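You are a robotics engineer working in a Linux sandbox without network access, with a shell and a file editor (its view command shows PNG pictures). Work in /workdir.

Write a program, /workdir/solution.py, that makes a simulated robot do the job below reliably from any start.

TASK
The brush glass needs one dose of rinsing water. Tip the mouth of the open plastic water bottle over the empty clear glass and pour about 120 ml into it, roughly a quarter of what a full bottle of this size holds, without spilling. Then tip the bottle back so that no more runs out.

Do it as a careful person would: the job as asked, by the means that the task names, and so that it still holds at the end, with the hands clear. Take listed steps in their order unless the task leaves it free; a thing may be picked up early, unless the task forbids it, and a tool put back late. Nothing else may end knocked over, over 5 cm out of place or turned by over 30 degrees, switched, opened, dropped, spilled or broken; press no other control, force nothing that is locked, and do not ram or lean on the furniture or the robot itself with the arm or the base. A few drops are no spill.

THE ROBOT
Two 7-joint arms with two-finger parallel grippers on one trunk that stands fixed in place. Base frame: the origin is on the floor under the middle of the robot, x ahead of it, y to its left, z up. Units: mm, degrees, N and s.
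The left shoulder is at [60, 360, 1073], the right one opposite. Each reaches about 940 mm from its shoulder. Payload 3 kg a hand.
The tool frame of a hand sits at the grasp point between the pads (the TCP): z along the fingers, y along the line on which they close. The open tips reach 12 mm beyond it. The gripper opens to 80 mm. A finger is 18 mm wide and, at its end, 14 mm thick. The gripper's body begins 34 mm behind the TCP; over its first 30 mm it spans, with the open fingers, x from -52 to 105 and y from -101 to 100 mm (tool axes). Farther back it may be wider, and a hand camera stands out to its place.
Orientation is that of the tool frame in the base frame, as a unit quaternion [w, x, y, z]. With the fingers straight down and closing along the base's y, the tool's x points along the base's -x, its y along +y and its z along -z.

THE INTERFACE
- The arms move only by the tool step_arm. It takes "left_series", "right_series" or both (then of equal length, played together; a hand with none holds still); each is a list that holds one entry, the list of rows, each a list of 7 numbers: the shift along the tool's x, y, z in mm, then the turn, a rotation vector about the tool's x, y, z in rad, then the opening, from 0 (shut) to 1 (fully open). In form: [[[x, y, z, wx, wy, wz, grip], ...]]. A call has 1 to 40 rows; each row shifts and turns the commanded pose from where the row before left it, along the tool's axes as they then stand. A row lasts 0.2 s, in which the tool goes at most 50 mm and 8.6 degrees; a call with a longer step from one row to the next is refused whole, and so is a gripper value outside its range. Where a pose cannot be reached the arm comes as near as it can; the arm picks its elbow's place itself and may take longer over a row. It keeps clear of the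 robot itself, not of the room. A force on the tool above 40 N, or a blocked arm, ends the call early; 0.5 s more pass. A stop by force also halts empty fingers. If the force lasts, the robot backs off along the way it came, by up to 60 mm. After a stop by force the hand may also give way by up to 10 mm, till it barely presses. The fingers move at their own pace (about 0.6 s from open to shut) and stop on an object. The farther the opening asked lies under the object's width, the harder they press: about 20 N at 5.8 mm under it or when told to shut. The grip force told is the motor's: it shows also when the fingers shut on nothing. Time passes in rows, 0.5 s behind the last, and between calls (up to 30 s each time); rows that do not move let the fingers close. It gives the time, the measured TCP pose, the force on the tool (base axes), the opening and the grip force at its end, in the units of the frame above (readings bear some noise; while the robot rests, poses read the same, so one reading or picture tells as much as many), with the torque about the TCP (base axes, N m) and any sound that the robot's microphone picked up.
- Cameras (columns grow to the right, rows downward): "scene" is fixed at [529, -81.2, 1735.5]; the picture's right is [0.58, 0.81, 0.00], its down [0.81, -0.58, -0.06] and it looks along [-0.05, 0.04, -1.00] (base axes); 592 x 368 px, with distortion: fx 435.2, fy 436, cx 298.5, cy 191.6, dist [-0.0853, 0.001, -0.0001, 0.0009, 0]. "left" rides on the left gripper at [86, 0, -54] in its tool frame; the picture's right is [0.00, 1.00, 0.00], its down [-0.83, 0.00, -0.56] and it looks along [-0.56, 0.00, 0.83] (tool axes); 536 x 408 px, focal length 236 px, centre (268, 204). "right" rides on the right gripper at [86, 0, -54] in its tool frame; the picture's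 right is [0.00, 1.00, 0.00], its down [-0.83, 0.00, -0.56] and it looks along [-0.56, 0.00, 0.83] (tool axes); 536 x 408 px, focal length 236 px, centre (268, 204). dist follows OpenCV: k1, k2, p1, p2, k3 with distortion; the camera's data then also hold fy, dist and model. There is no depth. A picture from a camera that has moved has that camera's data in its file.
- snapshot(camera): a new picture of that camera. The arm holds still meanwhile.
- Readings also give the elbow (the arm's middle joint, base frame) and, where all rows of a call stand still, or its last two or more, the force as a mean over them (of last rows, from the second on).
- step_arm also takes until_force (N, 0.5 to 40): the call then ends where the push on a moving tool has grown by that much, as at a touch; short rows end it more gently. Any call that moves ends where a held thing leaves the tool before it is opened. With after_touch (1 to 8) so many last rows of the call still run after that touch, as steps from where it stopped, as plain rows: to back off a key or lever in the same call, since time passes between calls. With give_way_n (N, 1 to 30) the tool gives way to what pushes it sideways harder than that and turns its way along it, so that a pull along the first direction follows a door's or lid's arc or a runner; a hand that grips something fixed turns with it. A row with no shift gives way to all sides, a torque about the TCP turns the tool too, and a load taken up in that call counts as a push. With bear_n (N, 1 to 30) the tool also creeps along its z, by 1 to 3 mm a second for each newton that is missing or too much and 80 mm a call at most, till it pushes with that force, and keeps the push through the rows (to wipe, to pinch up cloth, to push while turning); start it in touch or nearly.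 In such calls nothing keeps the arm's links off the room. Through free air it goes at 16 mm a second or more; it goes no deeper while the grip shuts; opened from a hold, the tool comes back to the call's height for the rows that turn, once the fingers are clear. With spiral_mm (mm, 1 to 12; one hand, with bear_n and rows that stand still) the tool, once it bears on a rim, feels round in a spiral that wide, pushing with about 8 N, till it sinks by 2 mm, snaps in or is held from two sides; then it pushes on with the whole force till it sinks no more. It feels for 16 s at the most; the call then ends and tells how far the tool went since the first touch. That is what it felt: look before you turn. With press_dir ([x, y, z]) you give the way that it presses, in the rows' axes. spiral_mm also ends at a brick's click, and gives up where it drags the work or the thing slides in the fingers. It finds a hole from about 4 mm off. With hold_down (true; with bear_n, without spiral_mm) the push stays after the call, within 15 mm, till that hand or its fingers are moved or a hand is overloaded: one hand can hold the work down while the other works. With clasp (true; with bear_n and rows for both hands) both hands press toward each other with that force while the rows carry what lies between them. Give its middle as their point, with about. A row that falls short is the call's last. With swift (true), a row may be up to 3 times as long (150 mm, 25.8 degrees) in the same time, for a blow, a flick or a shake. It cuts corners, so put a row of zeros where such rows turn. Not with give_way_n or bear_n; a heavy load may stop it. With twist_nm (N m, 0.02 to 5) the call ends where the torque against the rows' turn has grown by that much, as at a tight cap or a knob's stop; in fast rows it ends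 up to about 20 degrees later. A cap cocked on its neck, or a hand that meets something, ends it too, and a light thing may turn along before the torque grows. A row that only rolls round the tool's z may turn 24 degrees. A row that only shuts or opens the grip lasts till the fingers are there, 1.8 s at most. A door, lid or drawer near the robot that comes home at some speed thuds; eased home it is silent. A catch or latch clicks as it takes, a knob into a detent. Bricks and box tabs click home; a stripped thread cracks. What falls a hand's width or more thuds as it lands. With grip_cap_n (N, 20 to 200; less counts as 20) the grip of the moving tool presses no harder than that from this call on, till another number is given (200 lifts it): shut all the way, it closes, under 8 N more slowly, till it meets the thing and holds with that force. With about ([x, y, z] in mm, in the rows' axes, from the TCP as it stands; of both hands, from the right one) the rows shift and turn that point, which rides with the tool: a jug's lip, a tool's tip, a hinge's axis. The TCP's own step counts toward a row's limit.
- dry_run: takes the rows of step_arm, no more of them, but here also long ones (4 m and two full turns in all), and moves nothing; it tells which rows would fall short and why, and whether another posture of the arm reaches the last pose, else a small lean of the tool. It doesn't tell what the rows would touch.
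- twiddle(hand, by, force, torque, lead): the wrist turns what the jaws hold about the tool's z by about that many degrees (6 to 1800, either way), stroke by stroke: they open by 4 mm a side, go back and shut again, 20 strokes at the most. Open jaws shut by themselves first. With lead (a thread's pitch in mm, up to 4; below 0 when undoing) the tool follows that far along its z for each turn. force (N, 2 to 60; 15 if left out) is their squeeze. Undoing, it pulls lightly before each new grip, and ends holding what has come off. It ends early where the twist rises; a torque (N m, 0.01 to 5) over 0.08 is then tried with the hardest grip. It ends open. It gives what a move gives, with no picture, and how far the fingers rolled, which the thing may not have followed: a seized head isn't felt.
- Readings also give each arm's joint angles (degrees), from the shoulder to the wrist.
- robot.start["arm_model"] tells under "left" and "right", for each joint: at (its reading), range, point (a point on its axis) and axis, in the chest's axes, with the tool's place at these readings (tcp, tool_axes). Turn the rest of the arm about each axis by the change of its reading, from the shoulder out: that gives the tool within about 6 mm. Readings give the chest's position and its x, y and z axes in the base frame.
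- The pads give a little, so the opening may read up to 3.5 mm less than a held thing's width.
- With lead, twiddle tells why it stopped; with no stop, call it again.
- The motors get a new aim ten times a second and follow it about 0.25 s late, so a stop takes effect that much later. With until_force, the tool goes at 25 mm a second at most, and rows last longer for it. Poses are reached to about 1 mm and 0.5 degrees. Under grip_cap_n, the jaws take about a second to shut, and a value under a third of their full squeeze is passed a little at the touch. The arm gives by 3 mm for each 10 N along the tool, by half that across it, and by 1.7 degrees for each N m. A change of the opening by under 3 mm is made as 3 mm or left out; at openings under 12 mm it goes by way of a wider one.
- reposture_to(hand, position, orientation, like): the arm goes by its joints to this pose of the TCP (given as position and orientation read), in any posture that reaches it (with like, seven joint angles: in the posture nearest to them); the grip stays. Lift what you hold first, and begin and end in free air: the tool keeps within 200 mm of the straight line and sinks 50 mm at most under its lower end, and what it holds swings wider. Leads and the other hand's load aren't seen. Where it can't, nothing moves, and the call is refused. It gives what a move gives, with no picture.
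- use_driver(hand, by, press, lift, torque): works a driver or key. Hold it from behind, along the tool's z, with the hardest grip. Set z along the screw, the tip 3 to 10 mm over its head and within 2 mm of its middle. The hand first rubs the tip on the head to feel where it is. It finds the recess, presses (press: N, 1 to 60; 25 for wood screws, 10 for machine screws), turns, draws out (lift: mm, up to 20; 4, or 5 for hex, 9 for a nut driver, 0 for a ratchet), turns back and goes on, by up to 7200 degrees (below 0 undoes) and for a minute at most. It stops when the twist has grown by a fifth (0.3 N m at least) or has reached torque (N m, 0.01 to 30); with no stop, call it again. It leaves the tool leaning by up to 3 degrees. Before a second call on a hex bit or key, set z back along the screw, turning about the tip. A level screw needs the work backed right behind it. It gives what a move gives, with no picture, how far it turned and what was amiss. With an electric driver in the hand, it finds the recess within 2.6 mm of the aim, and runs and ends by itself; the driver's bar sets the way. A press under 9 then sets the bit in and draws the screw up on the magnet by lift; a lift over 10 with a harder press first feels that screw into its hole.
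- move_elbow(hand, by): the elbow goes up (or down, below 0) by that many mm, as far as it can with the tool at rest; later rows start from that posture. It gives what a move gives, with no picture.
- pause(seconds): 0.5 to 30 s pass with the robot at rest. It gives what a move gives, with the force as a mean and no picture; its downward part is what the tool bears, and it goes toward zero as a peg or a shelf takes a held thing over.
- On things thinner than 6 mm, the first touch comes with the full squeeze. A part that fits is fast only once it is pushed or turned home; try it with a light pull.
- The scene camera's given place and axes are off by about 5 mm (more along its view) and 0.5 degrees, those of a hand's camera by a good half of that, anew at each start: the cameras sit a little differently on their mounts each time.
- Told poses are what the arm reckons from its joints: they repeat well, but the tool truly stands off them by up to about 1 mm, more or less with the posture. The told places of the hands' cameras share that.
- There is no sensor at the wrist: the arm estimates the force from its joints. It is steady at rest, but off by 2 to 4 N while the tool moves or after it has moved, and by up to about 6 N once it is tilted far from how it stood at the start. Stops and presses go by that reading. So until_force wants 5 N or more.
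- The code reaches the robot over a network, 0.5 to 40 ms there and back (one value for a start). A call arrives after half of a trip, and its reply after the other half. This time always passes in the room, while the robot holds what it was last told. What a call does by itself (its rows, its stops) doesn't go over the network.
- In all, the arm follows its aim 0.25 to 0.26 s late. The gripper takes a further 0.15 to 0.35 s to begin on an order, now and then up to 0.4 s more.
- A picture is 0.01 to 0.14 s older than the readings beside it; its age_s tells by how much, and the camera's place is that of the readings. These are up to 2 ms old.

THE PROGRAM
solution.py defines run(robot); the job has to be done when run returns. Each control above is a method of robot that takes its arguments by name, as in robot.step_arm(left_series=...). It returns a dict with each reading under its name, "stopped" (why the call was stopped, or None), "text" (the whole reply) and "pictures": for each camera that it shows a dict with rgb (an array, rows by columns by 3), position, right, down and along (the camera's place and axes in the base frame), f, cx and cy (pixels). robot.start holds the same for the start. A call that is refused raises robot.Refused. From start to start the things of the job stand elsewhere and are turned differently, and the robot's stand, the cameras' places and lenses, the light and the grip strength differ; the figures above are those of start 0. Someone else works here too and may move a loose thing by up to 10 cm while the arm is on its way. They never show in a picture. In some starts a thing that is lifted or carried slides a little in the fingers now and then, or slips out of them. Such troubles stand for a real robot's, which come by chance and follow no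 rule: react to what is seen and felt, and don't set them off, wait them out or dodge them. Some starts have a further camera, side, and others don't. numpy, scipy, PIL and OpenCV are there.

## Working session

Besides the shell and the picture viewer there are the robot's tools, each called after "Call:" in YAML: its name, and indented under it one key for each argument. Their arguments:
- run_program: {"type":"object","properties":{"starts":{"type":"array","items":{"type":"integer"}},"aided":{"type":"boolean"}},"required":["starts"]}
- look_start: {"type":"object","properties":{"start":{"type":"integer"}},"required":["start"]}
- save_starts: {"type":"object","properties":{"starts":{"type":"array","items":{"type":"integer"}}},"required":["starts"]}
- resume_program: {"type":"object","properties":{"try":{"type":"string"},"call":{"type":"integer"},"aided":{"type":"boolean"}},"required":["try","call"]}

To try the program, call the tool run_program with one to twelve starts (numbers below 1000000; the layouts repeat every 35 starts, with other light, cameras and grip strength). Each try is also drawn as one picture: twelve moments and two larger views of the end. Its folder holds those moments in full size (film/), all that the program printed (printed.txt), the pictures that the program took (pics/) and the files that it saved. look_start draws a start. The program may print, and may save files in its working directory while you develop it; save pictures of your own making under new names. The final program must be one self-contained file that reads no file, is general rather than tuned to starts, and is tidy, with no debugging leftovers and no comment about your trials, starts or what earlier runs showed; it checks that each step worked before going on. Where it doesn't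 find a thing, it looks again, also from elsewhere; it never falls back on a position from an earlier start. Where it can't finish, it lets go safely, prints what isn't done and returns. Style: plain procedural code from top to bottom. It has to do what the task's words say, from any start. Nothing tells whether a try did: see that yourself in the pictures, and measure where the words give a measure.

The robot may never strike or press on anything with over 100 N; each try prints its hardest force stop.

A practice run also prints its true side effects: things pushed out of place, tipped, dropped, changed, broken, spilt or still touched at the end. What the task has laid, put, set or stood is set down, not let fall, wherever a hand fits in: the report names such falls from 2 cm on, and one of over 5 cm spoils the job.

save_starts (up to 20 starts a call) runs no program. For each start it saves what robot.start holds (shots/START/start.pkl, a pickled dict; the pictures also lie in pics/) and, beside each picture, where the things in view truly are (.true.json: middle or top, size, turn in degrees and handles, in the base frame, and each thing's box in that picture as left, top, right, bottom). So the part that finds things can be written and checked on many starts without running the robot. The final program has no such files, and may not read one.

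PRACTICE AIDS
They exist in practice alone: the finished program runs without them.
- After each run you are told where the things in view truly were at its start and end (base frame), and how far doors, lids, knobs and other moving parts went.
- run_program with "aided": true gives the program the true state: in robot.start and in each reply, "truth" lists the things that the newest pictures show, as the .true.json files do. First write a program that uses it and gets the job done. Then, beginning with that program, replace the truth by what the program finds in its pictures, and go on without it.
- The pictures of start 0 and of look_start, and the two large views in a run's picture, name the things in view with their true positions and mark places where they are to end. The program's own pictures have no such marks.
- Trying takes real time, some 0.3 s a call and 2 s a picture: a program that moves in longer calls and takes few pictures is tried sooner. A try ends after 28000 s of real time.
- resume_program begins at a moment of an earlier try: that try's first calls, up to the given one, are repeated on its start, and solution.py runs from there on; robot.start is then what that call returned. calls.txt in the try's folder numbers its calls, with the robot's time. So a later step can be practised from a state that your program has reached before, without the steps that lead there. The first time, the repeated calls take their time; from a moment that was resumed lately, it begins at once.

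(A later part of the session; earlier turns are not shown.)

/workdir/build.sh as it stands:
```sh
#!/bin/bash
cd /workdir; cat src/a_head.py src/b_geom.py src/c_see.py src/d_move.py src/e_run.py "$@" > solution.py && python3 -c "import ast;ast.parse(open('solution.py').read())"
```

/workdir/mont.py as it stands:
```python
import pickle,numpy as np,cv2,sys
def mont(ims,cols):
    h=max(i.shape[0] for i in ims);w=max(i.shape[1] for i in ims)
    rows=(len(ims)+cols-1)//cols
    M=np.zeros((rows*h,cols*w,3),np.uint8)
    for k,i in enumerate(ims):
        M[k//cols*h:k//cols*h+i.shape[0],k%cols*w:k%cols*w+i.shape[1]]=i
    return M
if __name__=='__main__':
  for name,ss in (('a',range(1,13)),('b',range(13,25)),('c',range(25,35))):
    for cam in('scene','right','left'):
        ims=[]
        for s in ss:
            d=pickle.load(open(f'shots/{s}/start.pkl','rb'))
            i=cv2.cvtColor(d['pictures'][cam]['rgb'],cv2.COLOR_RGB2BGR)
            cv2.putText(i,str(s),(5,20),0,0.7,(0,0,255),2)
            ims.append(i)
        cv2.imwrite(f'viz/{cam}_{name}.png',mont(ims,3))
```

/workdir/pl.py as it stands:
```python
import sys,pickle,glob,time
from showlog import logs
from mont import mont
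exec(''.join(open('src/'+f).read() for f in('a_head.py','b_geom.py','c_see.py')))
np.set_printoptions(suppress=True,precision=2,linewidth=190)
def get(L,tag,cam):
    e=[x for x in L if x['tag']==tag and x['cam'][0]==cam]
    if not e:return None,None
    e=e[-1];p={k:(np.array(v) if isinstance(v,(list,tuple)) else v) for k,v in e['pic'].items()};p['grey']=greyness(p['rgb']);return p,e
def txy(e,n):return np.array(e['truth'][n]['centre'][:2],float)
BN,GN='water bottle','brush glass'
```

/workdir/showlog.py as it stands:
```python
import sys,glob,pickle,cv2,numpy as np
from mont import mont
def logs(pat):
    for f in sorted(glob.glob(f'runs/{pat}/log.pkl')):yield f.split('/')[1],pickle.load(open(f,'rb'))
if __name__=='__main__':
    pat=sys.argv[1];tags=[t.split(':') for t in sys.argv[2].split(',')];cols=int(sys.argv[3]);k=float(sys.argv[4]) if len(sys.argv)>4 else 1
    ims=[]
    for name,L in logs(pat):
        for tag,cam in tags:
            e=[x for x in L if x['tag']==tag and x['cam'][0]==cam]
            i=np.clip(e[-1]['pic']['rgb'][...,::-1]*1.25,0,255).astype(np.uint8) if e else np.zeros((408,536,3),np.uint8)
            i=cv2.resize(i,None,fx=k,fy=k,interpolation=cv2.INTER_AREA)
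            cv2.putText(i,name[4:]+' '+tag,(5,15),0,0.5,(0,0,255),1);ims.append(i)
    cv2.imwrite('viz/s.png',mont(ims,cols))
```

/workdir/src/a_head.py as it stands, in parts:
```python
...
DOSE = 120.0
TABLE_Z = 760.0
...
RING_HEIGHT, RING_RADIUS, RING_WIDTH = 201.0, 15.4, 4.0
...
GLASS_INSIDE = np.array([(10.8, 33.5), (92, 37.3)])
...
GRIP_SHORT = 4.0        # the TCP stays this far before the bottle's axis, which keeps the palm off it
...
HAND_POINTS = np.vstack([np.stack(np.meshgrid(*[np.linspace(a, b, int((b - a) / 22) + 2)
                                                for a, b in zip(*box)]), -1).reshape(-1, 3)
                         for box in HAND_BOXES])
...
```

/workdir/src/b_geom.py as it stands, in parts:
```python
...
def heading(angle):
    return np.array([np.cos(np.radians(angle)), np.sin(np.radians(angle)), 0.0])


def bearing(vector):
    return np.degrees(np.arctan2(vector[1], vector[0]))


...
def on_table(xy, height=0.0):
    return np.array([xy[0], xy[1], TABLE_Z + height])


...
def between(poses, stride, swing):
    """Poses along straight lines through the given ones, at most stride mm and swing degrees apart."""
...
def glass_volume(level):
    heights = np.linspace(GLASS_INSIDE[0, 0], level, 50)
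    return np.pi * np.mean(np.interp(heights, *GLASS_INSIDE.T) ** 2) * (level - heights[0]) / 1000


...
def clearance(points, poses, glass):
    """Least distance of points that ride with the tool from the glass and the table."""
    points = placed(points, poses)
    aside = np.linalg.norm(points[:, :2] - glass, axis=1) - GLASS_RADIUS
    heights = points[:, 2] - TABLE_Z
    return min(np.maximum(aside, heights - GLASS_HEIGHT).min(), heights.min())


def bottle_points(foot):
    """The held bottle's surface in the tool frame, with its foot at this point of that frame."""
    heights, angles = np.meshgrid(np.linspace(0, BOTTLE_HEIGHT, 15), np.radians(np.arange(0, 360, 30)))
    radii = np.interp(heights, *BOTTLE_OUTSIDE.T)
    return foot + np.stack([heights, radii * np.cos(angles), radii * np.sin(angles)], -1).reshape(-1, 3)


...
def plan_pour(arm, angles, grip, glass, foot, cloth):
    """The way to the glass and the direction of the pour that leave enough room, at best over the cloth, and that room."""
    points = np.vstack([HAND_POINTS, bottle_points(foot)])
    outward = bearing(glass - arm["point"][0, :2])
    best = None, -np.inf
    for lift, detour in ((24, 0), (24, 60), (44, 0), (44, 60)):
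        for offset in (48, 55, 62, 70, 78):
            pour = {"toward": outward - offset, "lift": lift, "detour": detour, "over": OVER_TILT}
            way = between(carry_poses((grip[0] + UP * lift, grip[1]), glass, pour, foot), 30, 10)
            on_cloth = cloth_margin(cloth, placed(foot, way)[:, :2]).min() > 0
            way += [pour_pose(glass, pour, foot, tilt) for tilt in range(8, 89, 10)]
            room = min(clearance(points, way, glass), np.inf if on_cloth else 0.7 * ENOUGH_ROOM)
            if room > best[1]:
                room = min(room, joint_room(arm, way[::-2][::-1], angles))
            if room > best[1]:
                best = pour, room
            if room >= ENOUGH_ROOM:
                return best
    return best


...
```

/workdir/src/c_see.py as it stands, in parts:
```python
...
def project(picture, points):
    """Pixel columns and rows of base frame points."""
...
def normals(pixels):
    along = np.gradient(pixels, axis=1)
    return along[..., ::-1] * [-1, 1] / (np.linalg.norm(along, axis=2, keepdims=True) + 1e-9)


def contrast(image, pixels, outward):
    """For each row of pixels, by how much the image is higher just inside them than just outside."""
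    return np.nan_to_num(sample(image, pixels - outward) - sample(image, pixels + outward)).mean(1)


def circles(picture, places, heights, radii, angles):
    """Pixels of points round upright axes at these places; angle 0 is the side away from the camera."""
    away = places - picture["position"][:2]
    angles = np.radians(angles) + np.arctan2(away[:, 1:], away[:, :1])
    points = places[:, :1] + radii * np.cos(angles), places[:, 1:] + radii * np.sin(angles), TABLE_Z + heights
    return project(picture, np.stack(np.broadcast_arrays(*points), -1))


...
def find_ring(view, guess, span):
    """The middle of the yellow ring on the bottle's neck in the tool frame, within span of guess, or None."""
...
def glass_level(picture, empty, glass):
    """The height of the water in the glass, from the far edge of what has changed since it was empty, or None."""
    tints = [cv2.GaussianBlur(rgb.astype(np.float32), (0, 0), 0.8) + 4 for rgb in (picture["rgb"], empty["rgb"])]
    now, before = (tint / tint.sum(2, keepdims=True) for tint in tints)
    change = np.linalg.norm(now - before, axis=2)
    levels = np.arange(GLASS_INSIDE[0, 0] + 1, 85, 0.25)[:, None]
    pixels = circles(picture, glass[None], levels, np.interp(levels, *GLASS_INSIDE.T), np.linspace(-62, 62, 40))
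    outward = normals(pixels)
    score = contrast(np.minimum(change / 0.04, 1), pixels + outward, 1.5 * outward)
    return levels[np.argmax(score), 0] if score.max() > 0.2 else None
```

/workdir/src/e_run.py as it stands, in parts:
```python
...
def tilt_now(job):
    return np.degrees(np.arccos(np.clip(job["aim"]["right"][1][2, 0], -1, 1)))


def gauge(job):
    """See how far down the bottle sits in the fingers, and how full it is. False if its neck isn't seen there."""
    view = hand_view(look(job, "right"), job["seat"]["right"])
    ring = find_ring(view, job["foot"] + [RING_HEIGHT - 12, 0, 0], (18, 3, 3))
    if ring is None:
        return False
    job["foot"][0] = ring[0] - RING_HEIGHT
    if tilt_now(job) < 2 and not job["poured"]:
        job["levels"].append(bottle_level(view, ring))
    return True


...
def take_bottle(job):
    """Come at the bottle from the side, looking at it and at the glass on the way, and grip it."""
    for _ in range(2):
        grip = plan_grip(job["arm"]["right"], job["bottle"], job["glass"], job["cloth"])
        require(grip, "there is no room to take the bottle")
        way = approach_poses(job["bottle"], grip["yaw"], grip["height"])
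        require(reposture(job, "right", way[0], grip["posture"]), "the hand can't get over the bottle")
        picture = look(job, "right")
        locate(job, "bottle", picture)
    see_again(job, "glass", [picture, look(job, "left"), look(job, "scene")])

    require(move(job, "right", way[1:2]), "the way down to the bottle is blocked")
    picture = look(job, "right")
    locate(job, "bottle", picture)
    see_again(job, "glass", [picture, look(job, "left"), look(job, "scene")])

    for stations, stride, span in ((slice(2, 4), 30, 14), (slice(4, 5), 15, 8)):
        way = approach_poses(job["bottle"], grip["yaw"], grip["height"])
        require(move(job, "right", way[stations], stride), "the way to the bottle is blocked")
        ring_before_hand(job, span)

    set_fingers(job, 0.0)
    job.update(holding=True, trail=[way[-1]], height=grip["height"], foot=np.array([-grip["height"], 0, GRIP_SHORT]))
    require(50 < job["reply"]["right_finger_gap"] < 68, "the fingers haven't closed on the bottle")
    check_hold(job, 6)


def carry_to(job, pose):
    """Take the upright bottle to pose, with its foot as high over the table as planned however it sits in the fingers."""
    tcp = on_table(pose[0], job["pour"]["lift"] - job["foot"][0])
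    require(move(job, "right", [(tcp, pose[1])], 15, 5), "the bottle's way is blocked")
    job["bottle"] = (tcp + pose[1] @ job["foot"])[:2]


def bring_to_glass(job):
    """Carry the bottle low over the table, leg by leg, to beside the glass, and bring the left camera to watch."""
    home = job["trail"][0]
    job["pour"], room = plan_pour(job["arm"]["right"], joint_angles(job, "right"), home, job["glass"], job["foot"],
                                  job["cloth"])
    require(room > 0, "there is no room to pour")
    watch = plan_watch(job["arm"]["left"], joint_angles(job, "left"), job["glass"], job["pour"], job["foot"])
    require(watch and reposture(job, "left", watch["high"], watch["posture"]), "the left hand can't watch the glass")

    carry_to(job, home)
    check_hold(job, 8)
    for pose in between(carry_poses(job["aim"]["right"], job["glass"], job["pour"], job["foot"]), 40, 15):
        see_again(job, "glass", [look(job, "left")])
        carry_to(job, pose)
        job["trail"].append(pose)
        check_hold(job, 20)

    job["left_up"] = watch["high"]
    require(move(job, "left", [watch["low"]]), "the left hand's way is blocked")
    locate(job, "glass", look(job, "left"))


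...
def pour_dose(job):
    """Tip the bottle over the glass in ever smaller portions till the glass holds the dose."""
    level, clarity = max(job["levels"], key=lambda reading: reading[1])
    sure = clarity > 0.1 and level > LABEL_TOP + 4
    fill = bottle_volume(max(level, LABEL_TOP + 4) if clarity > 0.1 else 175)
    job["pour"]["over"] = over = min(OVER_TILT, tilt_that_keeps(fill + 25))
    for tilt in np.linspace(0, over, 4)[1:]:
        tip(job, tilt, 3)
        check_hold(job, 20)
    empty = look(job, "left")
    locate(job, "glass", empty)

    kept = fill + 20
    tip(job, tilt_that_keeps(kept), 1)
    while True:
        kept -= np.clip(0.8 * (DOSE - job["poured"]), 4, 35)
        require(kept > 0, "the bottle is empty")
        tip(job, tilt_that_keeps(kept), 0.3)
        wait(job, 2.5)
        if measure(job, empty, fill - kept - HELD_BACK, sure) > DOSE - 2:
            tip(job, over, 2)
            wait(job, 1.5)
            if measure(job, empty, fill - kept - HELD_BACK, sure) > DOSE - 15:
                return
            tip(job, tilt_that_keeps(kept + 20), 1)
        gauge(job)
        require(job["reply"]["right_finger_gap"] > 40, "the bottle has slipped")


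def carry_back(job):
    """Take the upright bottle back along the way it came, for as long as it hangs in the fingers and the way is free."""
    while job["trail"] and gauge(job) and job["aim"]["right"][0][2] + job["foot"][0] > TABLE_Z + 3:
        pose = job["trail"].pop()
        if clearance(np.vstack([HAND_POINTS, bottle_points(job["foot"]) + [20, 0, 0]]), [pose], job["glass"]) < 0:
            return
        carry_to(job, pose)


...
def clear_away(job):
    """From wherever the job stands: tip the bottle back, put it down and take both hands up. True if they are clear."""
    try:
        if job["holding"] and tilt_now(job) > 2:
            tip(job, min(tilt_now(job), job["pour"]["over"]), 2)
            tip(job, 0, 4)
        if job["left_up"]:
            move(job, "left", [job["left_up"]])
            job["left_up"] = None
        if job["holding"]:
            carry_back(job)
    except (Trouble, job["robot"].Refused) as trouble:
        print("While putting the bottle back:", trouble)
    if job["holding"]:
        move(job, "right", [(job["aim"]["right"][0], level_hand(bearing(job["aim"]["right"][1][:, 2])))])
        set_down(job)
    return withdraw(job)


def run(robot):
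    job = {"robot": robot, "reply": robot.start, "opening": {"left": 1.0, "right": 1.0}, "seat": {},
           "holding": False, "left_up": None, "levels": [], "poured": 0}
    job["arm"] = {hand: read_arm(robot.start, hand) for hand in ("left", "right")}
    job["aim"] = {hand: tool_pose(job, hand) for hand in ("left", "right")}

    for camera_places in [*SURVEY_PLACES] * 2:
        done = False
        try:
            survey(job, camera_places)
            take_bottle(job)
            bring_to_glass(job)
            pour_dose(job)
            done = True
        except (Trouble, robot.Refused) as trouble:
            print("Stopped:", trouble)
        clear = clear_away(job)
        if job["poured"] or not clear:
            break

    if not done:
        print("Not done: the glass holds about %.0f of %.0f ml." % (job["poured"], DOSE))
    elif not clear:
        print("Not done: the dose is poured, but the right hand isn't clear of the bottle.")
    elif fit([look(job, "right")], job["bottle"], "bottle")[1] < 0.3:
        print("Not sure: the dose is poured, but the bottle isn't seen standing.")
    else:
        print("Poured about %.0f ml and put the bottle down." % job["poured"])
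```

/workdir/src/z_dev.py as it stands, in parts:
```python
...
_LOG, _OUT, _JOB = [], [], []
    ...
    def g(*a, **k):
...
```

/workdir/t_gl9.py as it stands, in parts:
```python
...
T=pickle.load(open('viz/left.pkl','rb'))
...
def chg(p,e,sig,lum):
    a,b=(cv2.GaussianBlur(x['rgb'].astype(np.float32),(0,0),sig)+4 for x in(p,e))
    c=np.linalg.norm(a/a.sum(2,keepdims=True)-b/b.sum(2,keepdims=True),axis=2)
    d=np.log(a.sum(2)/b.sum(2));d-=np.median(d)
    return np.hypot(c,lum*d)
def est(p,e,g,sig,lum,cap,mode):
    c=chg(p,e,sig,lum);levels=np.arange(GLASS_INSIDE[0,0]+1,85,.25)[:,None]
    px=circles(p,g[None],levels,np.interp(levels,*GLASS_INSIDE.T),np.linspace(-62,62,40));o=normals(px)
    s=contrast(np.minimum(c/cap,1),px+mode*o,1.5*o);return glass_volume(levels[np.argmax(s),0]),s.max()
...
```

```bash
cd /workdir && cat t_gl9.py; cat rep.py; cat left.py; cat dose.py; ls runs | tail -40
```

```text
from pl import *
T=pickle.load(open('viz/left.pkl','rb'))
try:D=pickle.load(open('viz/gl9.pkl','rb'))
except:
    D=[(n,[e for e in L if e['tag'].endswith('pour_dose')][-1]['pic'],[e for e in L if e['tag'].endswith('measure')]) for n,L in logs('0[01][089]_*')];pickle.dump(D,open('viz/gl9.pkl','wb'))
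def chg(p,e,sig,lum):
    a,b=(cv2.GaussianBlur(x['rgb'].astype(np.float32),(0,0),sig)+4 for x in(p,e))
    c=np.linalg.norm(a/a.sum(2,keepdims=True)-b/b.sum(2,keepdims=True),axis=2)
    d=np.log(a.sum(2)/b.sum(2));d-=np.median(d)
    return np.hypot(c,lum*d)
def est(p,e,g,sig,lum,cap,mode):
    c=chg(p,e,sig,lum);levels=np.arange(GLASS_INSIDE[0,0]+1,85,.25)[:,None]
    px=circles(p,g[None],levels,np.interp(levels,*GLASS_INSIDE.T),np.linspace(-62,62,40));o=normals(px)
    s=contrast(np.minimum(c/cap,1),px+mode*o,1.5*o);return glass_volume(levels[np.argmax(s),0]),s.max()
if __name__=='__main__':
  print([n[9:] for n,*_ in D])
  for prm in((.8,0,.04,1),(.8,.2,.04,1),(.8,.3,.06,1),(.8,.5,.1,1),(.5,.3,.06,.7),(.5,.5,.1,.7),(.8,.5,.2,.5),(.8,1,.2,.5),(.8,1,.3,.5)):
    r=np.array([est(M[-1]['pic'],e,M[-1]['glass'],*prm) for n,e,M in D]);r2=np.array([est(M[-2]['pic'],e,M[-1]['glass'],*prm) for n,e,M in D]);r0=np.array([est(M[0]['pic'],e,M[-1]['glass'],*prm) for n,e,M in D])
    t=np.array([T[n] for n,*_ in D]);d=r[:,0]-t;d2=r2[:,0]-t
    print(prm,'rest %.1f %.1f flow %.1f %.1f minscore %.2f %.2f'%(d.mean(),d.std(),d2.mean(),d2.std(),r[:,1].min(),r2[:,1].min()),'dry max %.2f'%r0[r0[:,0]>15,1].max(initial=0),d.round().astype(int))
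import sys,glob,re,numpy as np
for d in sorted(glob.glob('runs/'+sys.argv[1])):
    L=open(d+'/log.txt').read().splitlines();ev=[];last=0
    for l in L:
        m=re.search(r'gauge (\w+) slide (\S+) gap (\S+) tilt (\S+)',l)
        if m:
            s=float(m[2])
            if m[1]=='False':ev.append('%s:noring(t%s,gap %s)'%(l.split()[0],m[4],m[3]))
            elif abs(s-last)>2.5:ev.append('%s:slide %.0f(t%.0f)'%(l.split()[0],s,float(m[4])));last=s
        if 'RAISES' in l:ev.append(l.split()[0]+':'+l.split()[1]+l[l.index('(')-1:][1:45])
        if re.search(r'(move|reposture) False',l) and 'as much as was asked' not in l:ev.append(l[:110])
    ms=[(round(float(m[1])),int(m[2])) for m in(re.search(r'measure (\S+) expected (\S+)',l) for l in L) if m]
    lv=[(float(m[2]),float(m[1])) for m in(re.search(r'bottle_level \(np.float64\((\S+)\), np.float32\((\S+)\)\)',l) for l in L) if m]
    print(d[5:],'lev %.1f'%max(lv)[1] if lv else '',[m[0] for m in ms],'model',ms[-1][1] if ms else '',*ev)
from pl import *
def remaining(L):
    """level left in the bottle, read against the label's top, from the upright in-hand pictures after the pour"""
    M=[i for i,e in enumerate(L) if e['tag'].endswith(('measure','t83'))]
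    E=[x for x in L[M[-1]:] if x['cam']=='right' and x['pose']['right'][1][2,0]>0.99 and x['tag'].endswith('gauge')]
    hs=np.arange(125,80,-0.1);a=np.radians(np.linspace(130,50,130));r=31.4;acc=[]
    for e in E[1:] or E:
        v=hand_view(e['pic'],e['seat']['right']);f=find_ring(v,np.array([71,0,4.]),(18,3,3))
        if f is None:continue
        X=f+np.stack(np.broadcast_arrays(hs[:,None]-201,r*np.cos(a),r*np.sin(a)),-1)
        im=np.nan_to_num(sample(v['rgb'].astype(np.float32),project(v,X)));acc.append(im/im.mean()*110)
    if not acc:return None
    im=np.mean(acc,0);lg=np.log(im+5);sm=lambda x:cv2.GaussianBlur(x.astype(np.float32)[:,None],(0,0),4)[:,0]
    t=np.gradient(sm((lg[...,2]-lg[...,0]).mean(1)))
    top=hs[np.argmax(np.where(np.abs(hs-112.5)<4,t,-1))];u=cv2.GaussianBlur((im[...,1]+im[...,2]-2*im[...,0]).mean(1).astype(np.float32)[:,None],(0,0),7)[:,0];u=u-0.5*np.roll(u,35)-0.5*np.roll(u,-45);lev=hs[np.argmax(np.where((hs<top-6)&(hs>86),u,-99))]+1.6
    return im,top,lev
if __name__=='__main__':
  ims=[];out={}
  for name,L in logs(sys.argv[1]):
    if not any(e['tag'].endswith('measure') for e in L):continue
    r=remaining(L)
    if r is None:continue
    im,top,lev=r;im=cv2.resize(np.clip(im,0,255)[...,::-1].astype(np.uint8),(130,270))
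    for h,c in((top,(0,255,255)),(lev,(0,0,255))):y=int((125-h)*6);cv2.line(im,(0,y),(25,y),c);cv2.line(im,(105,y),(130,y),c)
    v=bottle_volume(140)-bottle_volume(lev+112.3-top);out[name]=v
    cv2.putText(im,name[9:]+' '+open(f'runs/{name}/printed.txt').read().split('about')[-1][:4],(2,12),0,.45,(255,255,255));cv2.putText(im,'%.0f'%v,(50,262),0,.55,(255,255,255));ims.append(im)
    print(name[9:],'%.1f %.1f %.0f'%(top,lev,v),end=' | ')
  cv2.imwrite('viz/s.png',mont(ims,13));pickle.dump(out,open('viz/left.pkl','wb'))
from pl import *
import re
ims=[]
for name,L in logs(sys.argv[1]):
    M=[e for e in L if e['tag'].endswith('measure')]
    if not M:continue
    e=M[-1];p=e['pic'];g=e['glass'];c=project(p,on_table(g,45)).astype(int);r=int(62*p['f']/np.linalg.norm(on_table(g,45)-p['position']))+4
    k=400/(2*r);i=cv2.resize(np.clip(p['rgb'][c[1]-r:c[1]+r,c[0]-r:c[0]+r,::-1]*1.5,0,255).astype(np.uint8),(400,400),interpolation=cv2.INTER_CUBIC)
    ls=np.arange(12,80,.1);vs=[glass_volume(l) for l in ls]
    for v,col in((90,(255,0,0)),(120,(0,255,0)),(150,(255,0,255))):
        l=np.interp(v,vs,ls)
        for q in circles(p,g[None],l,np.interp(l,*GLASS_INSIDE.T),np.linspace(-60,60,5))[0]:cv2.circle(i,tuple(((q-c+r+.5)*k).astype(int).tolist()),2,col,-1)
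    for q in circles(p,g[None],91.5,38.3,np.arange(0,360,45))[0]:cv2.circle(i,tuple(((q-c+r+.5)*k).astype(int).tolist()),1,(255,255,255),-1)
    cv2.putText(i,name[9:]+' '+open(f'runs/{name}/printed.txt').read().split('about')[-1][:7],(5,18),0,0.6,(255,255,255),2);ims.append(i)
cv2.imwrite('viz/s.png',mont(ims,4))
006_start6
006_start7
006_start8
006_start9
007_start1031
007_start115
007_start123456
007_start20021
007_start257
007_start300018
007_start40
007_start5004
007_start654321
007_start77777
008_start1001
008_start1006
009_start2100
009_start2101
009_start2102
009_start2103
009_start2104
009_start2105
009_start2106
009_start2107
009_start2108
009_start2109
009_start2110
009_start2111
010_start2112
010_start2113
010_start2114
010_start2115
010_start2116
010_start2117
010_start2118
010_start2119
010_start2120
010_start2122
010_start2123
010_start2124
```

```bash
cd /workdir && cat pl.py && cat > t_gl10.py <<'E'
from t_gl9 import *
ims=[]
for n,e,M in D:
    if n[9:] not in ('2115','2122','1006','2114'):continue
    p=M[-1]['pic'];g=M[-1]['glass'];c=project(p,on_table(g,45)).astype(int);r=int(62*p['f']/np.linalg.norm(on_table(g,45)-p['position']))+4
    print(n,np.linalg.norm(on_table(g,45)-p['position']).round(),r,T[n],g, open(f'runs/{n}/printed.txt').read())
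    k=300/(2*r)
    ch=chg(p,e,.8,.2);chi=np.dstack([np.clip(ch/0.12,0,1)*170]*3)
    ch0=chg(p,e,.8,0);chi0=np.dstack([np.clip(ch0/0.12,0,1)*170]*3)
    for im in (e['rgb'],p['rgb'],chi0,chi):
        i=cv2.resize(np.clip(im[c[1]-r:c[1]+r,c[0]-r:c[0]+r,::-1]*1.5,0,255).astype(np.uint8),(300,300),interpolation=cv2.INTER_CUBIC)
        ls=np.arange(12,80,.1);vs=[glass_volume(l) for l in ls]
        l=np.interp(T[n],vs,ls)
        for q in circles(p,g[None],l,np.interp(l,*GLASS_INSIDE.T),np.linspace(-60,60,5))[0]:cv2.circle(i,tuple(((q-c+r+.5)*k).astype(int).tolist()),1,(0,255,0),-1)
        for q in circles(p,g[None],91.5,38.3,np.arange(0,360,45))[0]:cv2.circle(i,tuple(((q-c+r+.5)*k).astype(int).tolist()),1,(255,255,255),-1)
        ims.append(i)
cv2.imwrite('viz/s.png',mont(ims,4))
E
python3 t_gl10.py
```

```text
import sys,pickle,glob,time
from showlog import logs
from mont import mont
exec(''.join(open('src/'+f).read() for f in('a_head.py','b_geom.py','c_see.py')))
np.set_printoptions(suppress=True,precision=2,linewidth=190)
def get(L,tag,cam):
    e=[x for x in L if x['tag']==tag and x['cam'][0]==cam]
    if not e:return None,None
    e=e[-1];p={k:(np.array(v) if isinstance(v,(list,tuple)) else v) for k,v in e['pic'].items()};p['grey']=greyness(p['rgb']);return p,e
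def txy(e,n):return np.array(e['truth'][n]['centre'][:2],float)
BN,GN='water bottle','brush glass'
008_start1006 341.0 46 145.2645081390698 [582.74 -91.51] Poured about 126 ml and put the bottle down.

010_start2114 348.0 45 118.02022990339736 [ 878.72 -151.8 ] Poured about 119 ml and put the bottle down.

010_start2115 391.0 41 137.8364542619014 [ 891.76 -418.68] Poured about 120 ml and put the bottle down.

010_start2122 339.0 47 141.55074750980697 [ 811.12 -230.95] Poured about 130 ml and put the bottle down.
```

View /workdir/viz/s.png

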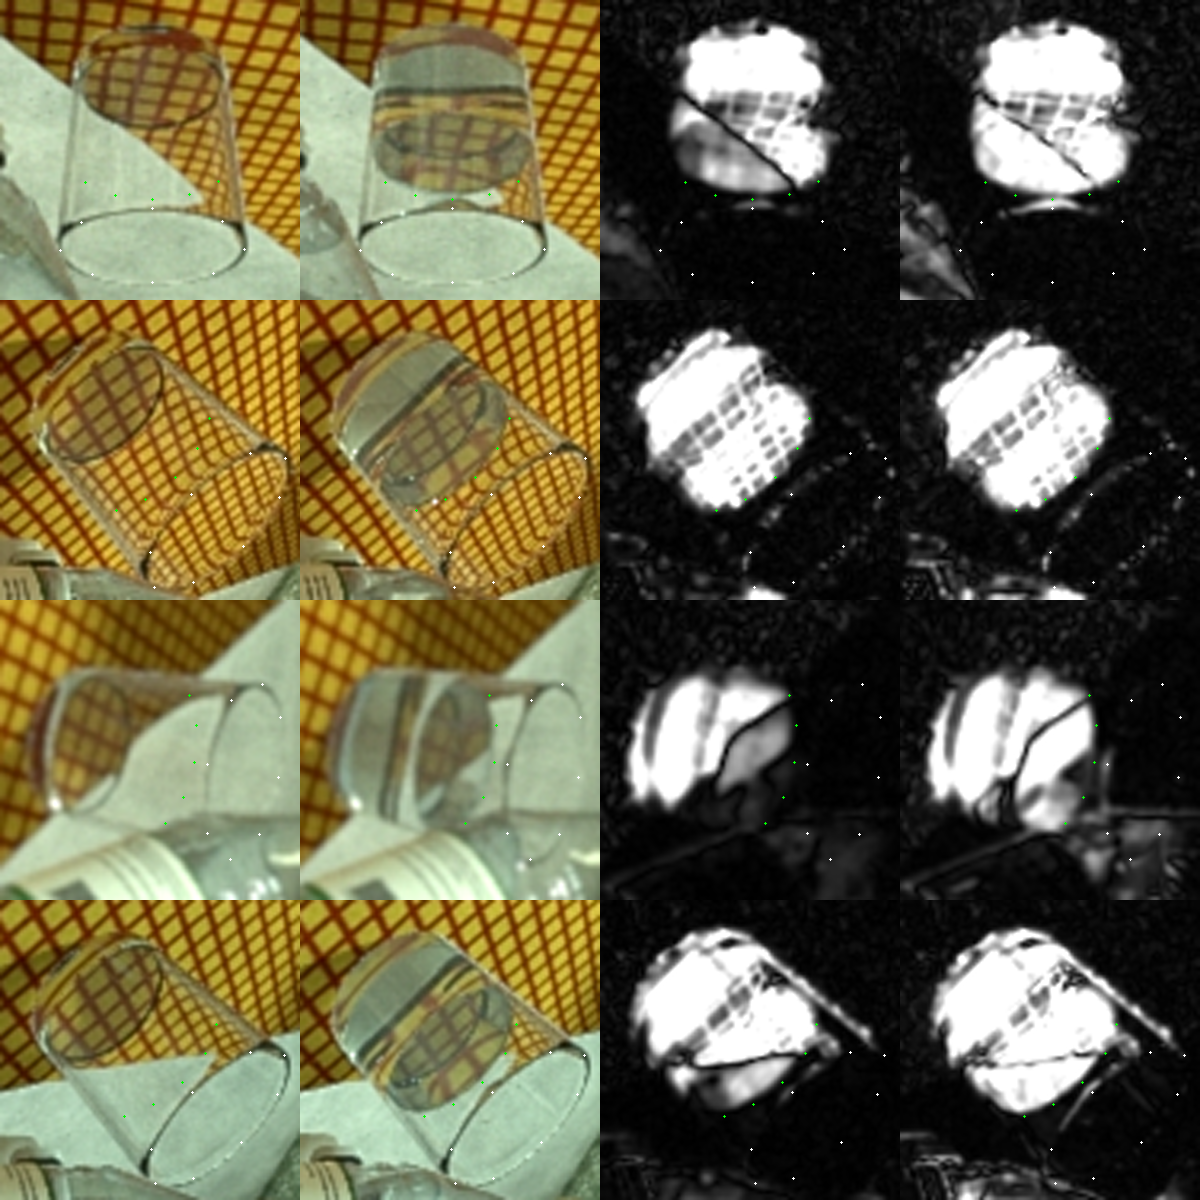

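```bash
cd /workdir && cat > t_gl11.py <<'E'
from t_gl9 import *
def est2(p,e,g,sig,lum,floor,mode):
    c=chg(p,e,sig,lum);levels=np.arange(GLASS_INSIDE[0,0]+1,85,.25)[:,None]
    px=circles(p,g[None],levels,np.interp(levels,*GLASS_INSIDE.T),np.linspace(-62,62,40));o=normals(px)
    s=contrast(np.minimum(c/.04,1),px+o,1.5*o);k=np.argmax(s)
    near=np.abs(levels[:,0]-levels[k,0])<5
    cn=c/np.maximum(cv2.dilate(c,np.ones((5,5))),floor)
    s2=contrast(cn,px+mode*o,1.0*o);s2[~near]=-9
    s3=contrast(c,px+mode*o,0.7*o);s3[~near]=-9
    return glass_volume(levels[k,0]),glass_volume(levels[np.argmax(s2),0]),glass_volume(levels[np.argmax(s3),0])
print([n[9:] for n,*_ in D])
t=np.array([T[n] if '2118' not in n else 129 for n,*_ in D])
for prm in((.8,.2,.04,0),(.8,.3,.06,0),(.8,.5,.08,0),(.5,.3,.06,0)):
    r=np.array([est2(M[-1]['pic'],e,M[-1]['glass'],*prm) for n,e,M in D])
    for j in range(3):
        d=r[:,j]-t;print(prm,j,'%.1f %.1f'%(d.mean(),d.std()),d.round().astype(int))
E
python3 t_gl11.py; python3 rep.py '0[01][089]_*'
```

```text
['1001', '1006', '2100', '2101', '2102', '2103', '2104', '2105', '2106', '2107', '2108', '2109', '2110', '2111', '2112', '2113', '2114', '2115', '2116', '2117', '2118', '2119', '2120', '2122', '2123', '2124']
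(0.8, 0.2, 0.04, 0) 0 -0.5 3.9 [  3 -11   0  -1   4  -3   5   0   3   3   3  -2   3   0  -1  -1   1  -9  -2  -1  -1   1   2  -9   0   0]
(0.8, 0.2, 0.04, 0) 1 -4.0 3.7 [  0 -13  -2   1  -2  -4  -3  -3  -3  -7   0  -6   1  -3  -4  -9   2  -5  -6 -10  -3  -3  -5  -9   0  -7]
(0.8, 0.2, 0.04, 0) 2 -4.8 3.8 [ -3 -14  -2  -1   0  -6  -2  -5  -4  -7  -1  -6   2  -4  -5 -11   0  -8  -8  -9  -4  -5   0 -10  -2  -8]
(0.8, 0.3, 0.06, 0) 0 -0.1 3.6 [  3 -10   0  -1   4  -2   5   0   3   3   3  -1   3   0  -1   0   2  -7  -1   0   0   2   2  -9   0   0]
(0.8, 0.3, 0.06, 0) 1 -3.2 3.5 [  1 -12  -1   0  -2  -4  -2   0  -3  -7   0  -5   4   0  -4  -7   1  -5  -6  -7  -3  -3  -3  -9   0  -5]
(0.8, 0.3, 0.06, 0) 2 -3.7 3.6 [ -1 -13  -2  -2   0  -5   0  -3  -4  -7   0  -6   5  -2  -5  -5   0  -8  -6  -6  -4  -4   0  -9  -2  -6]
(0.8, 0.5, 0.08, 0) 0 0.5 3.5 [ 3 -8  2 -1  4 -1  5  0  4  4  4 -1  4  1 -1  0  2 -5  0  1  1  4  2 -9  0  0]
(0.8, 0.5, 0.08, 0) 1 -1.9 3.4 [  1 -11   0  -1  -3  -5   2   0  -1  -6   2  -5   5   1  -3   0   0  -4  -4  -1  -2  -2  -1  -9  -1  -3]
(0.8, 0.5, 0.08, 0) 2 -2.9 3.4 [ -1 -12  -2  -3   0  -5   1  -2  -2  -4   1  -6   5   0  -5  -2   0  -8  -5  -3  -3  -3   0  -9  -2  -4]
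(0.5, 0.3, 0.06, 0) 0 -1.4 3.5 [  2 -11  -2  -3   2  -4   3  -1   2   3   1  -3   3  -1  -2  -2   1  -7  -4  -1  -3   1   0  -9  -1   0]
(0.5, 0.3, 0.06, 0) 1 -2.9 3.0 [  1 -11  -1   0  -2  -3  -1  -2  -3  -7   0  -5   3  -1  -4  -4   1  -4  -4  -5  -3  -3  -3  -9  -1  -4]
(0.5, 0.3, 0.06, 0) 2 -3.2 3.5 [ -1 -12  -1  -2   0  -4   1  -3  -4  -7  -1  -6   5  -2  -5  -3   0  -7  -5  -4  -4  -4   2  -9  -2  -5]
008_start1001 lev 139.5 [1, 35, 61, 95, 113, 125, 121] model 128 28.9:slide 4(t0)
008_start1006 lev 141.0 [1, 26, 55, 77, 105, 115, 125, 126] model 154
009_start2100 lev 140.2 [1, 34, 70, 95, 121, 114] model 123
009_start2101 lev 139.8 [1, 32, 60, 93, 117, 125, 122] model 128 31.8:slide 6(t22)
009_start2102 lev 140.2 [4, 39, 79, 101, 120, 118] model 116
009_start2103 lev 139.5 [1, 39, 71, 99, 116, 127, 125] model 124
009_start2104 lev 139.8 [1, 38, 68, 101, 123, 119] model 118 14.1:take_bottle('the glass has been moved')
009_start2105 lev 139.5 [1, 27, 60, 97, 113, 131, 124] model 127 24.1:slide 23(t0) 24.1:bring_to_glass('the bottle has slid in the fingers') 53.3:slide -0(t0)
009_start2106 lev 139.8 [4, 39, 74, 93, 122, 117] model 124 84.3:slide 3(t0) 91.8:slide 6(t0)
009_start2107 lev 139.5 [1, 39, 67, 101, 119, 113] model 118
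009_start2108 lev 139.2 [1, 39, 73, 101, 120, 118] model 118
009_start2109 lev 140.2 [4, 37, 59, 95, 116, 131, 124] model 127 85.0:slide 6(t0)
009_start2110 lev 140.0 [6, 43, 78, 106, 117, 129, 126] model 116
009_start2111 lev 139.8 [1, 30, 59, 91, 112, 128, 122] model 132
010_start2112 lev 139.5 [1, 36, 65, 95, 113, 127, 122] model 128 23.2:slide 28(t0) 23.2:bring_to_glass('the bottle has slid in the fingers') 52.5:slide 2(t0)
010_start2113 lev 139.0 [4, 34, 63, 92, 113, 131, 122] model 131
010_start2114 lev 138.8 [4, 32, 60, 98, 122, 119] model 121
010_start2115 lev 140.0 [1, 24, 43, 78, 104, 127, 120] model 150
010_start2116 lev 141.0 [4, 32, 59, 92, 112, 129, 125] model 131
010_start2117 lev 140.0 [1, 37, 61, 91, 112, 126, 121] model 132
010_start2118 lev 138.8 [1, 29, 62, 92, 107, 124, 126] model 135 38.6:slide 6(t66)
010_start2119 lev 139.5 [4, 32, 62, 94, 108, 127, 122] model 133
010_start2120 lev 138.8 [4, 42, 76, 103, 117, 132, 130] model 121 78.8:slide 6(t0)
010_start2122 lev 139.2 [4, 42, 63, 101, 115, 132, 130] model 122
010_start2123 lev 140.8 [1, 26, 56, 89, 118, 125, 121] model 132
010_start2124 lev 140.5 [1, 36, 63, 100, 122, 114] model 119 25.2:noring(t0.0,gap 60.2) 25.2:bring_to_glass('the bottle has slipped') 25.2:noring(t0.0,gap 60.2) 27.2:noring(t0.1,gap 60.2) 61.2:noring(t0.0,gap 59.9) 61.2:bring_to_glass('the bottle has slipped') 61.2:noring(t0.0,gap 59.9) 63.1:noring(t0.3,gap 59.9)
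```

```bash
cd /workdir && sed -i 's/for prm in((.8,0,.04,1).*/for prm in((.8,0,.04,1),(.8,.2,.04,1),(.8,.3,.06,1),(.8,.4,.07,1),(.8,.5,.08,1)):/' t_gl9.py && python3 t_gl9.py && cat > t_gl12.py <<'E'
from t_gl9 import *
for n,e,M in D:
    print(n[9:],' '.join('%3.0f(%.2f)'%est(m['pic'],e,M[-1]['glass'],.8,.4,.07,1) for m in M))
E
python3 t_gl12.py
```

```text
['1001', '1006', '2100', '2101', '2102', '2103', '2104', '2105', '2106', '2107', '2108', '2109', '2110', '2111', '2112', '2113', '2114', '2115', '2116', '2117', '2118', '2119', '2120', '2122', '2123', '2124']
(0.8, 0, 0.04, 1) rest -0.6 8.3 flow 3.6 8.0 minscore 0.38 0.36 dry max 0.17 [  3 -20  -1  -1   4  -5   5   0   3   3   3  -2   3  -3  -1  -2   1 -18  -3  -1  28   0   2 -12  -1  -1]
(0.8, 0.2, 0.04, 1) rest 0.7 7.0 flow 4.5 7.0 minscore 0.57 0.37 dry max 0.16 [  3 -11   0  -1   4  -3   5   0   3   3   3  -2   3   0  -1  -1   1  -9  -2  -1  30   1   2  -9   0   0]
(0.8, 0.3, 0.06, 1) rest -1.6 6.9 flow 1.9 6.5 minscore 0.55 0.35 dry max 0.12 [  1 -12  -2  -3   1  -4   2  -2  -1  -1  -1  -5   1  -2  -4  -4  -2  -9  -4  -3  29  -2  -1  -9  -3  -3]
(0.8, 0.4, 0.07, 1) rest -2.2 6.8 flow 1.0 6.5 minscore 0.52 0.35 dry max 0.10 [ -1 -11  -2  -4  -1  -4   1  -3  -2  -2  -1  -5  -1  -3  -5  -4  -2  -8  -4  -4  29  -2  -3  -9  -3  -3]
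(0.8, 0.5, 0.08, 1) rest -2.8 6.6 flow 0.2 6.4 minscore 0.50 0.35 dry max 0.11 [ -1 -11  -4  -5  -2  -5   1  -3  -3  -3  -2  -6  -2  -3  -6  -5  -3  -7  -5  -4  28  -3  -3  -9  -3  -4]
1001   4(0.08)  30(0.68)  57(0.68)  90(0.71) 108(0.70) 122(0.82) 117(0.85)
1006  62(0.07)  26(0.79)  55(0.81)  80(0.82) 111(0.84) 131(0.60) 136(0.56) 134(0.64)
2100   4(0.15)  30(0.67)  66(0.61)  90(0.75) 116(0.71) 113(0.79)
2101  90(0.05)  28(0.66)  57(0.72)  89(0.75) 114(0.82) 121(0.79) 119(0.84)
2102   4(0.16)  36(0.65)  72(0.62)  95(0.71) 115(0.75) 113(0.77)
2103  57(0.10)  35(0.58)  65(0.66)  99(0.77) 116(0.78) 128(0.70) 126(0.80)
2104 186(0.07)  34(0.59)  63(0.60)  96(0.67) 118(0.75) 115(0.79)
2105  32(0.06)  24(0.67)  56(0.64)  92(0.76) 109(0.79) 129(0.75) 121(0.83)
2106   4(0.30)  33(0.63)  69(0.67)  90(0.73) 116(0.77) 111(0.79)
2107   6(0.07)  34(0.61)  62(0.65)  97(0.69) 114(0.58) 108(0.67)
2108   4(0.06)  34(0.59)  67(0.52)  95(0.61) 114(0.62) 114(0.67)
2109   4(0.35)  32(0.63)  55(0.68)  91(0.66) 112(0.67) 126(0.52) 121(0.68)
2110   4(0.30)  38(0.69)  72(0.63) 104(0.70) 112(0.69) 125(0.61) 122(0.65)
2111   4(0.13)  27(0.62)  56(0.65)  87(0.69) 111(0.65) 125(0.62) 122(0.65)
2112   4(0.15)  32(0.76)  61(0.70)  91(0.76) 108(0.77) 122(0.72) 118(0.82)
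2113   4(0.24)  29(0.62)  59(0.65)  87(0.74) 110(0.67) 127(0.73) 120(0.79)
2114   4(0.55)  27(0.68)  57(0.65)  93(0.70) 118(0.81) 116(0.82)
2115   4(0.13)  21(0.62)  52(0.82)  84(0.79) 116(0.44) 131(0.35) 130(0.52)
2116   4(0.34)  29(0.72)  56(0.66)  88(0.67) 109(0.72) 125(0.74) 124(0.75)
2117  58(0.10)  29(0.48)  56(0.62)  85(0.63) 107(0.71) 122(0.68) 117(0.78)
2118  65(0.10)  25(0.65)  59(0.62)  89(0.64) 105(0.77) 126(0.77) 127(0.76)
2119   4(0.27)  28(0.65)  60(0.63)  90(0.53) 105(0.77) 123(0.74) 120(0.75)
2120   4(0.40)  37(0.67)  72(0.63)  98(0.75) 112(0.69) 130(0.68) 125(0.77)
2122   4(0.29)  36(0.53)  66(0.69) 102(0.84) 116(0.66) 132(0.67) 132(0.75)
2123   4(0.16)  19(0.59)  53(0.74)  87(0.57) 114(0.71) 122(0.76) 119(0.74)
2124   4(0.10)  29(0.60)  60(0.68)  95(0.67) 118(0.76) 112(0.78)
```

```bash
cd /workdir && python3 - <<'E'
import re
def sub(f,a,b):
    s=open(f).read();assert s.count(a)==1,(f,a,s.count(a));open(f,'w').write(s.replace(a,b))
sub('src/c_see.py','''    tints = [cv2.GaussianBlur(rgb.astype(np.float32), (0, 0), 0.8) + 4 for rgb in (picture["rgb"], empty["rgb"])]
    now, before = (tint / tint.sum(2, keepdims=True) for tint in tints)
    change = np.linalg.norm(now - before, axis=2)
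''','''    now, before = (cv2.GaussianBlur(view["rgb"].astype(np.float32), (0, 0), 0.8) + 4 for view in (picture, empty))
    tint = np.linalg.norm(now / now.sum(2, keepdims=True) - before / before.sum(2, keepdims=True), axis=2)
    light = np.log(now.sum(2) / before.sum(2))
    change = np.hypot(tint, 0.4 * (light - np.median(light)))
''')
sub('src/c_see.py','contrast(np.minimum(change / 0.04, 1), pixels + outward, 1.5 * outward)','contrast(np.minimum(change / 0.07, 1), pixels + 0.75 * outward, 1.5 * outward)')
sub('src/e_run.py','kept -= np.clip(0.8 * (DOSE - job["poured"]), 4, 35)','kept -= np.clip(0.7 * (DOSE - job["poured"]) - 1.5, 2, 35)')
sub('src/e_run.py','''    job.update(holding=True, trail=[way[-1]], height=grip["height"], foot=np.array([-grip["height"], 0, GRIP_SHORT]))
''','''    job.update(holding=True, height=grip["height"], foot=np.array([-grip["height"], 0, GRIP_SHORT]))
    job["trail"].append(way[-1])
''')
sub('src/e_run.py','home = job["trail"][0]','home = job["trail"][-1]')
sub('src/e_run.py','''"holding": False, "left_up": None, "levels": [], "poured": 0}''','''"holding": False, "trail": [], "left_up": None, "levels": [], "poured": 0}''')
sub('src/e_run.py','''    ring = find_ring(view, job["foot"] + [RING_HEIGHT - 12, 0, 0], (18, 3, 3))
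''','''    ring = find_ring(view, np.array([RING_HEIGHT - job["height"] - 12, 0, GRIP_SHORT]), (18, 3, 3))
''')
sub('src/e_run.py','''    """Take the upright bottle to pose, with its foot as high over the table as planned however it sits in the fingers."""''','''    """Take the upright bottle to pose, with its foot as high as planned however it sits in the fingers."""''')
sub('src/e_run.py','''    """Take the upright bottle back along the way it came, for as long as it hangs in the fingers and the way is free."""
    while job["trail"] and gauge(job) and job["aim"]["right"][0][2] + job["foot"][0] > TABLE_Z + 3:
        pose = job["trail"].pop()
        if clearance(np.vstack([HAND_POINTS, bottle_points(job["foot"]) + [20, 0, 0]]), [pose], job["glass"]) < 0:
            return
        carry_to(job, pose)
''','''    """Take the upright bottle back the way it came, for as long as it hangs in the fingers and the way is free."""
    while job["trail"] and gauge(job) and job["aim"]["right"][0][2] + job["foot"][0] > TABLE_Z + 3:
        way = between([job["aim"]["right"], job["trail"].pop()], 20, 10)
        if clearance(np.vstack([HAND_POINTS, bottle_points(job["foot"]) + [30, 0, 0]]), way, job["glass"]) < 0:
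            return
        carry_to(job, way[-1])
''')
sub('src/e_run.py','''        if job["holding"] and tilt_now(job) > 2:
''','''        if job["holding"] and tilt_now(job) > 2:
            if not gauge(job):
                job["foot"][0] -= 25
''')
sub('src/b_geom.py','''    """The way to the glass and the direction of the pour that leave enough room, at best over the cloth, and that room."""''','''    """A way to the glass, if possible over the cloth, and a direction for the pour; also the room that they leave."""''')
E
sed -n '/^def clear_away/,/^def run/p' src/e_run.py; sed -n '/^def pour_dose/,/^def carry_back/p' src/e_run.py
```

```text
def clear_away(job):
    """From wherever the job stands: tip the bottle back, put it down and take both hands up. True if they are clear."""
    try:
        if job["holding"] and tilt_now(job) > 2:
            if not gauge(job):
                job["foot"][0] -= 25
            tip(job, min(tilt_now(job), job["pour"]["over"]), 2)
            tip(job, 0, 4)
        if job["left_up"]:
            move(job, "left", [job["left_up"]])
            job["left_up"] = None
        if job["holding"]:
            carry_back(job)
    except (Trouble, job["robot"].Refused) as trouble:
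        print("While putting the bottle back:", trouble)
    if job["holding"]:
        move(job, "right", [(job["aim"]["right"][0], level_hand(bearing(job["aim"]["right"][1][:, 2])))])
        set_down(job)
    return withdraw(job)


def run(robot):
def pour_dose(job):
    """Tip the bottle over the glass in ever smaller portions till the glass holds the dose."""
    level, clarity = max(job["levels"], key=lambda reading: reading[1])
    sure = clarity > 0.1 and level > LABEL_TOP + 4
    fill = bottle_volume(max(level, LABEL_TOP + 4) if clarity > 0.1 else 175)
    job["pour"]["over"] = over = min(OVER_TILT, tilt_that_keeps(fill + 25))
    for tilt in np.linspace(0, over, 4)[1:]:
        tip(job, tilt, 3)
        check_hold(job, 20)
    empty = look(job, "left")
    locate(job, "glass", empty)

    kept = fill + 20
    tip(job, tilt_that_keeps(kept), 1)
    while True:
        kept -= np.clip(0.7 * (DOSE - job["poured"]) - 1.5, 2, 35)
        require(kept > 0, "the bottle is empty")
        tip(job, tilt_that_keeps(kept), 0.3)
        wait(job, 2.5)
        if measure(job, empty, fill - kept - HELD_BACK, sure) > DOSE - 2:
            tip(job, over, 2)
            wait(job, 1.5)
            if measure(job, empty, fill - kept - HELD_BACK, sure) > DOSE - 15:
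                return
            tip(job, tilt_that_keeps(kept + 20), 1)
        gauge(job)
        require(job["reply"]["right_finger_gap"] > 40, "the bottle has slipped")


def carry_back(job):
```

```bash
cd /workdir && python3 - <<'E'
def sub(f,a,b):
    s=open(f).read();assert s.count(a)==1,(f,a,s.count(a));open(f,'w').write(s.replace(a,b))
sub('src/e_run.py','''                job["foot"][0] -= 25
''','''                job["pour"]["lift"] += 25
''')
E
cat > src/z_inj.py <<'E'


# ---- development: false beliefs that stand for a moved thing
import os as _os
_SC = {2125: ('bottle', 0, 90, 200), 2127: ('glass', 0, 80, 100), 2128: ('bottle', 2, 60, 60), 2129: ('bottle', 3, 45, 230),
       2130: ('glass', 3, 50, 270), 2131: ('glass', 5, 70, 180), 2132: ('bottle', 3, 18, 130), 2133: ('glass', 99, 35, 0), 2134: ('bottle', 0, 22, 300)}
_n = open('/workdir/inj.txt').read().split()
open('/workdir/inj.txt', 'w').write(' '.join(_n[1:]))
_name, _blind, _d, _a = _SC[int(_n[0])]
_st = {'first': True, 'n': 0}
_survey, _see_again = survey, see_again
def survey(job, places):
    _survey(job, places)
    if _st['first']:
        print('INJECT', _n[0], _name, _blind, _d, _a, job[_name], file=_OUT[0])
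        job[_name] = job[_name] + heading(_a)[:2] * _d
        _st['first'] = False
    else:
        _st['n'] = 999
def see_again(job, name, pictures):
    if name == _name and _st['n'] < _blind and not job['left_up']:
        _st['n'] += 1
        return job[name]
    return _see_again(job, name, pictures)
E
./build.sh src/z_dev.py src/z_inj.py && echo 2125 2127 2128 2129 2130 2131 2132 2133 2134 > inj.txt; ls runs/010_start2124; cat runs/010_start2124/printed.txt
```

```text
calls.txt
film
film.png
log.pkl
log.txt
pics
printed.txt
solution.py
Stopped: the bottle has slipped
Stopped: the bottle has slipped
Poured about 114 ml and put the bottle down.
```

```bash
cd /workdir && cat > src/z_inj.py <<'E'


# ---- development: false beliefs that stand for a moved thing
_st = {'first': True, 'n': 0}
_survey, _see_again = survey, see_again
def survey(job, places):
    _survey(job, places)
    if _st['first']:
        rng = np.random.default_rng(int(abs(job['bottle'][0] * 1000 + job['glass'][1] * 77)))
        name, blind, lo, hi = [('bottle', 0, 30, 100), ('glass', 0, 30, 100), ('bottle', 2, 30, 70), ('bottle', 3, 15, 50),
                               ('glass', 2, 30, 80), ('glass', 3, 25, 60), ('glass', 99, 15, 40)][rng.integers(7)]
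        d, a = rng.uniform(lo, hi), rng.uniform(0, 360)
        if name == 'bottle' and blind: a = bearing(job['bottle'] - job['arm']['right']['point'][0, :2]) + 30 + rng.uniform(90, 270)
        print('RAISES INJECT (  %s %d %.0f %.0f)' % (name, blind, d, a), job[name], file=_OUT[0])
        job[name] = job[name] + heading(a)[:2] * d
        _st.update(first=False, name=name, blind=blind)
    else:
        _st['n'] = 999
def see_again(job, name, pictures):
    if name == _st['name'] and _st['n'] < _st['blind'] and not job['left_up']:
        _st['n'] += 1
        return job[name]
    return _see_again(job, name, pictures)
E
./build.sh src/z_dev.py src/z_inj.py; rm -f inj.txt
```

```text
(no output)
```

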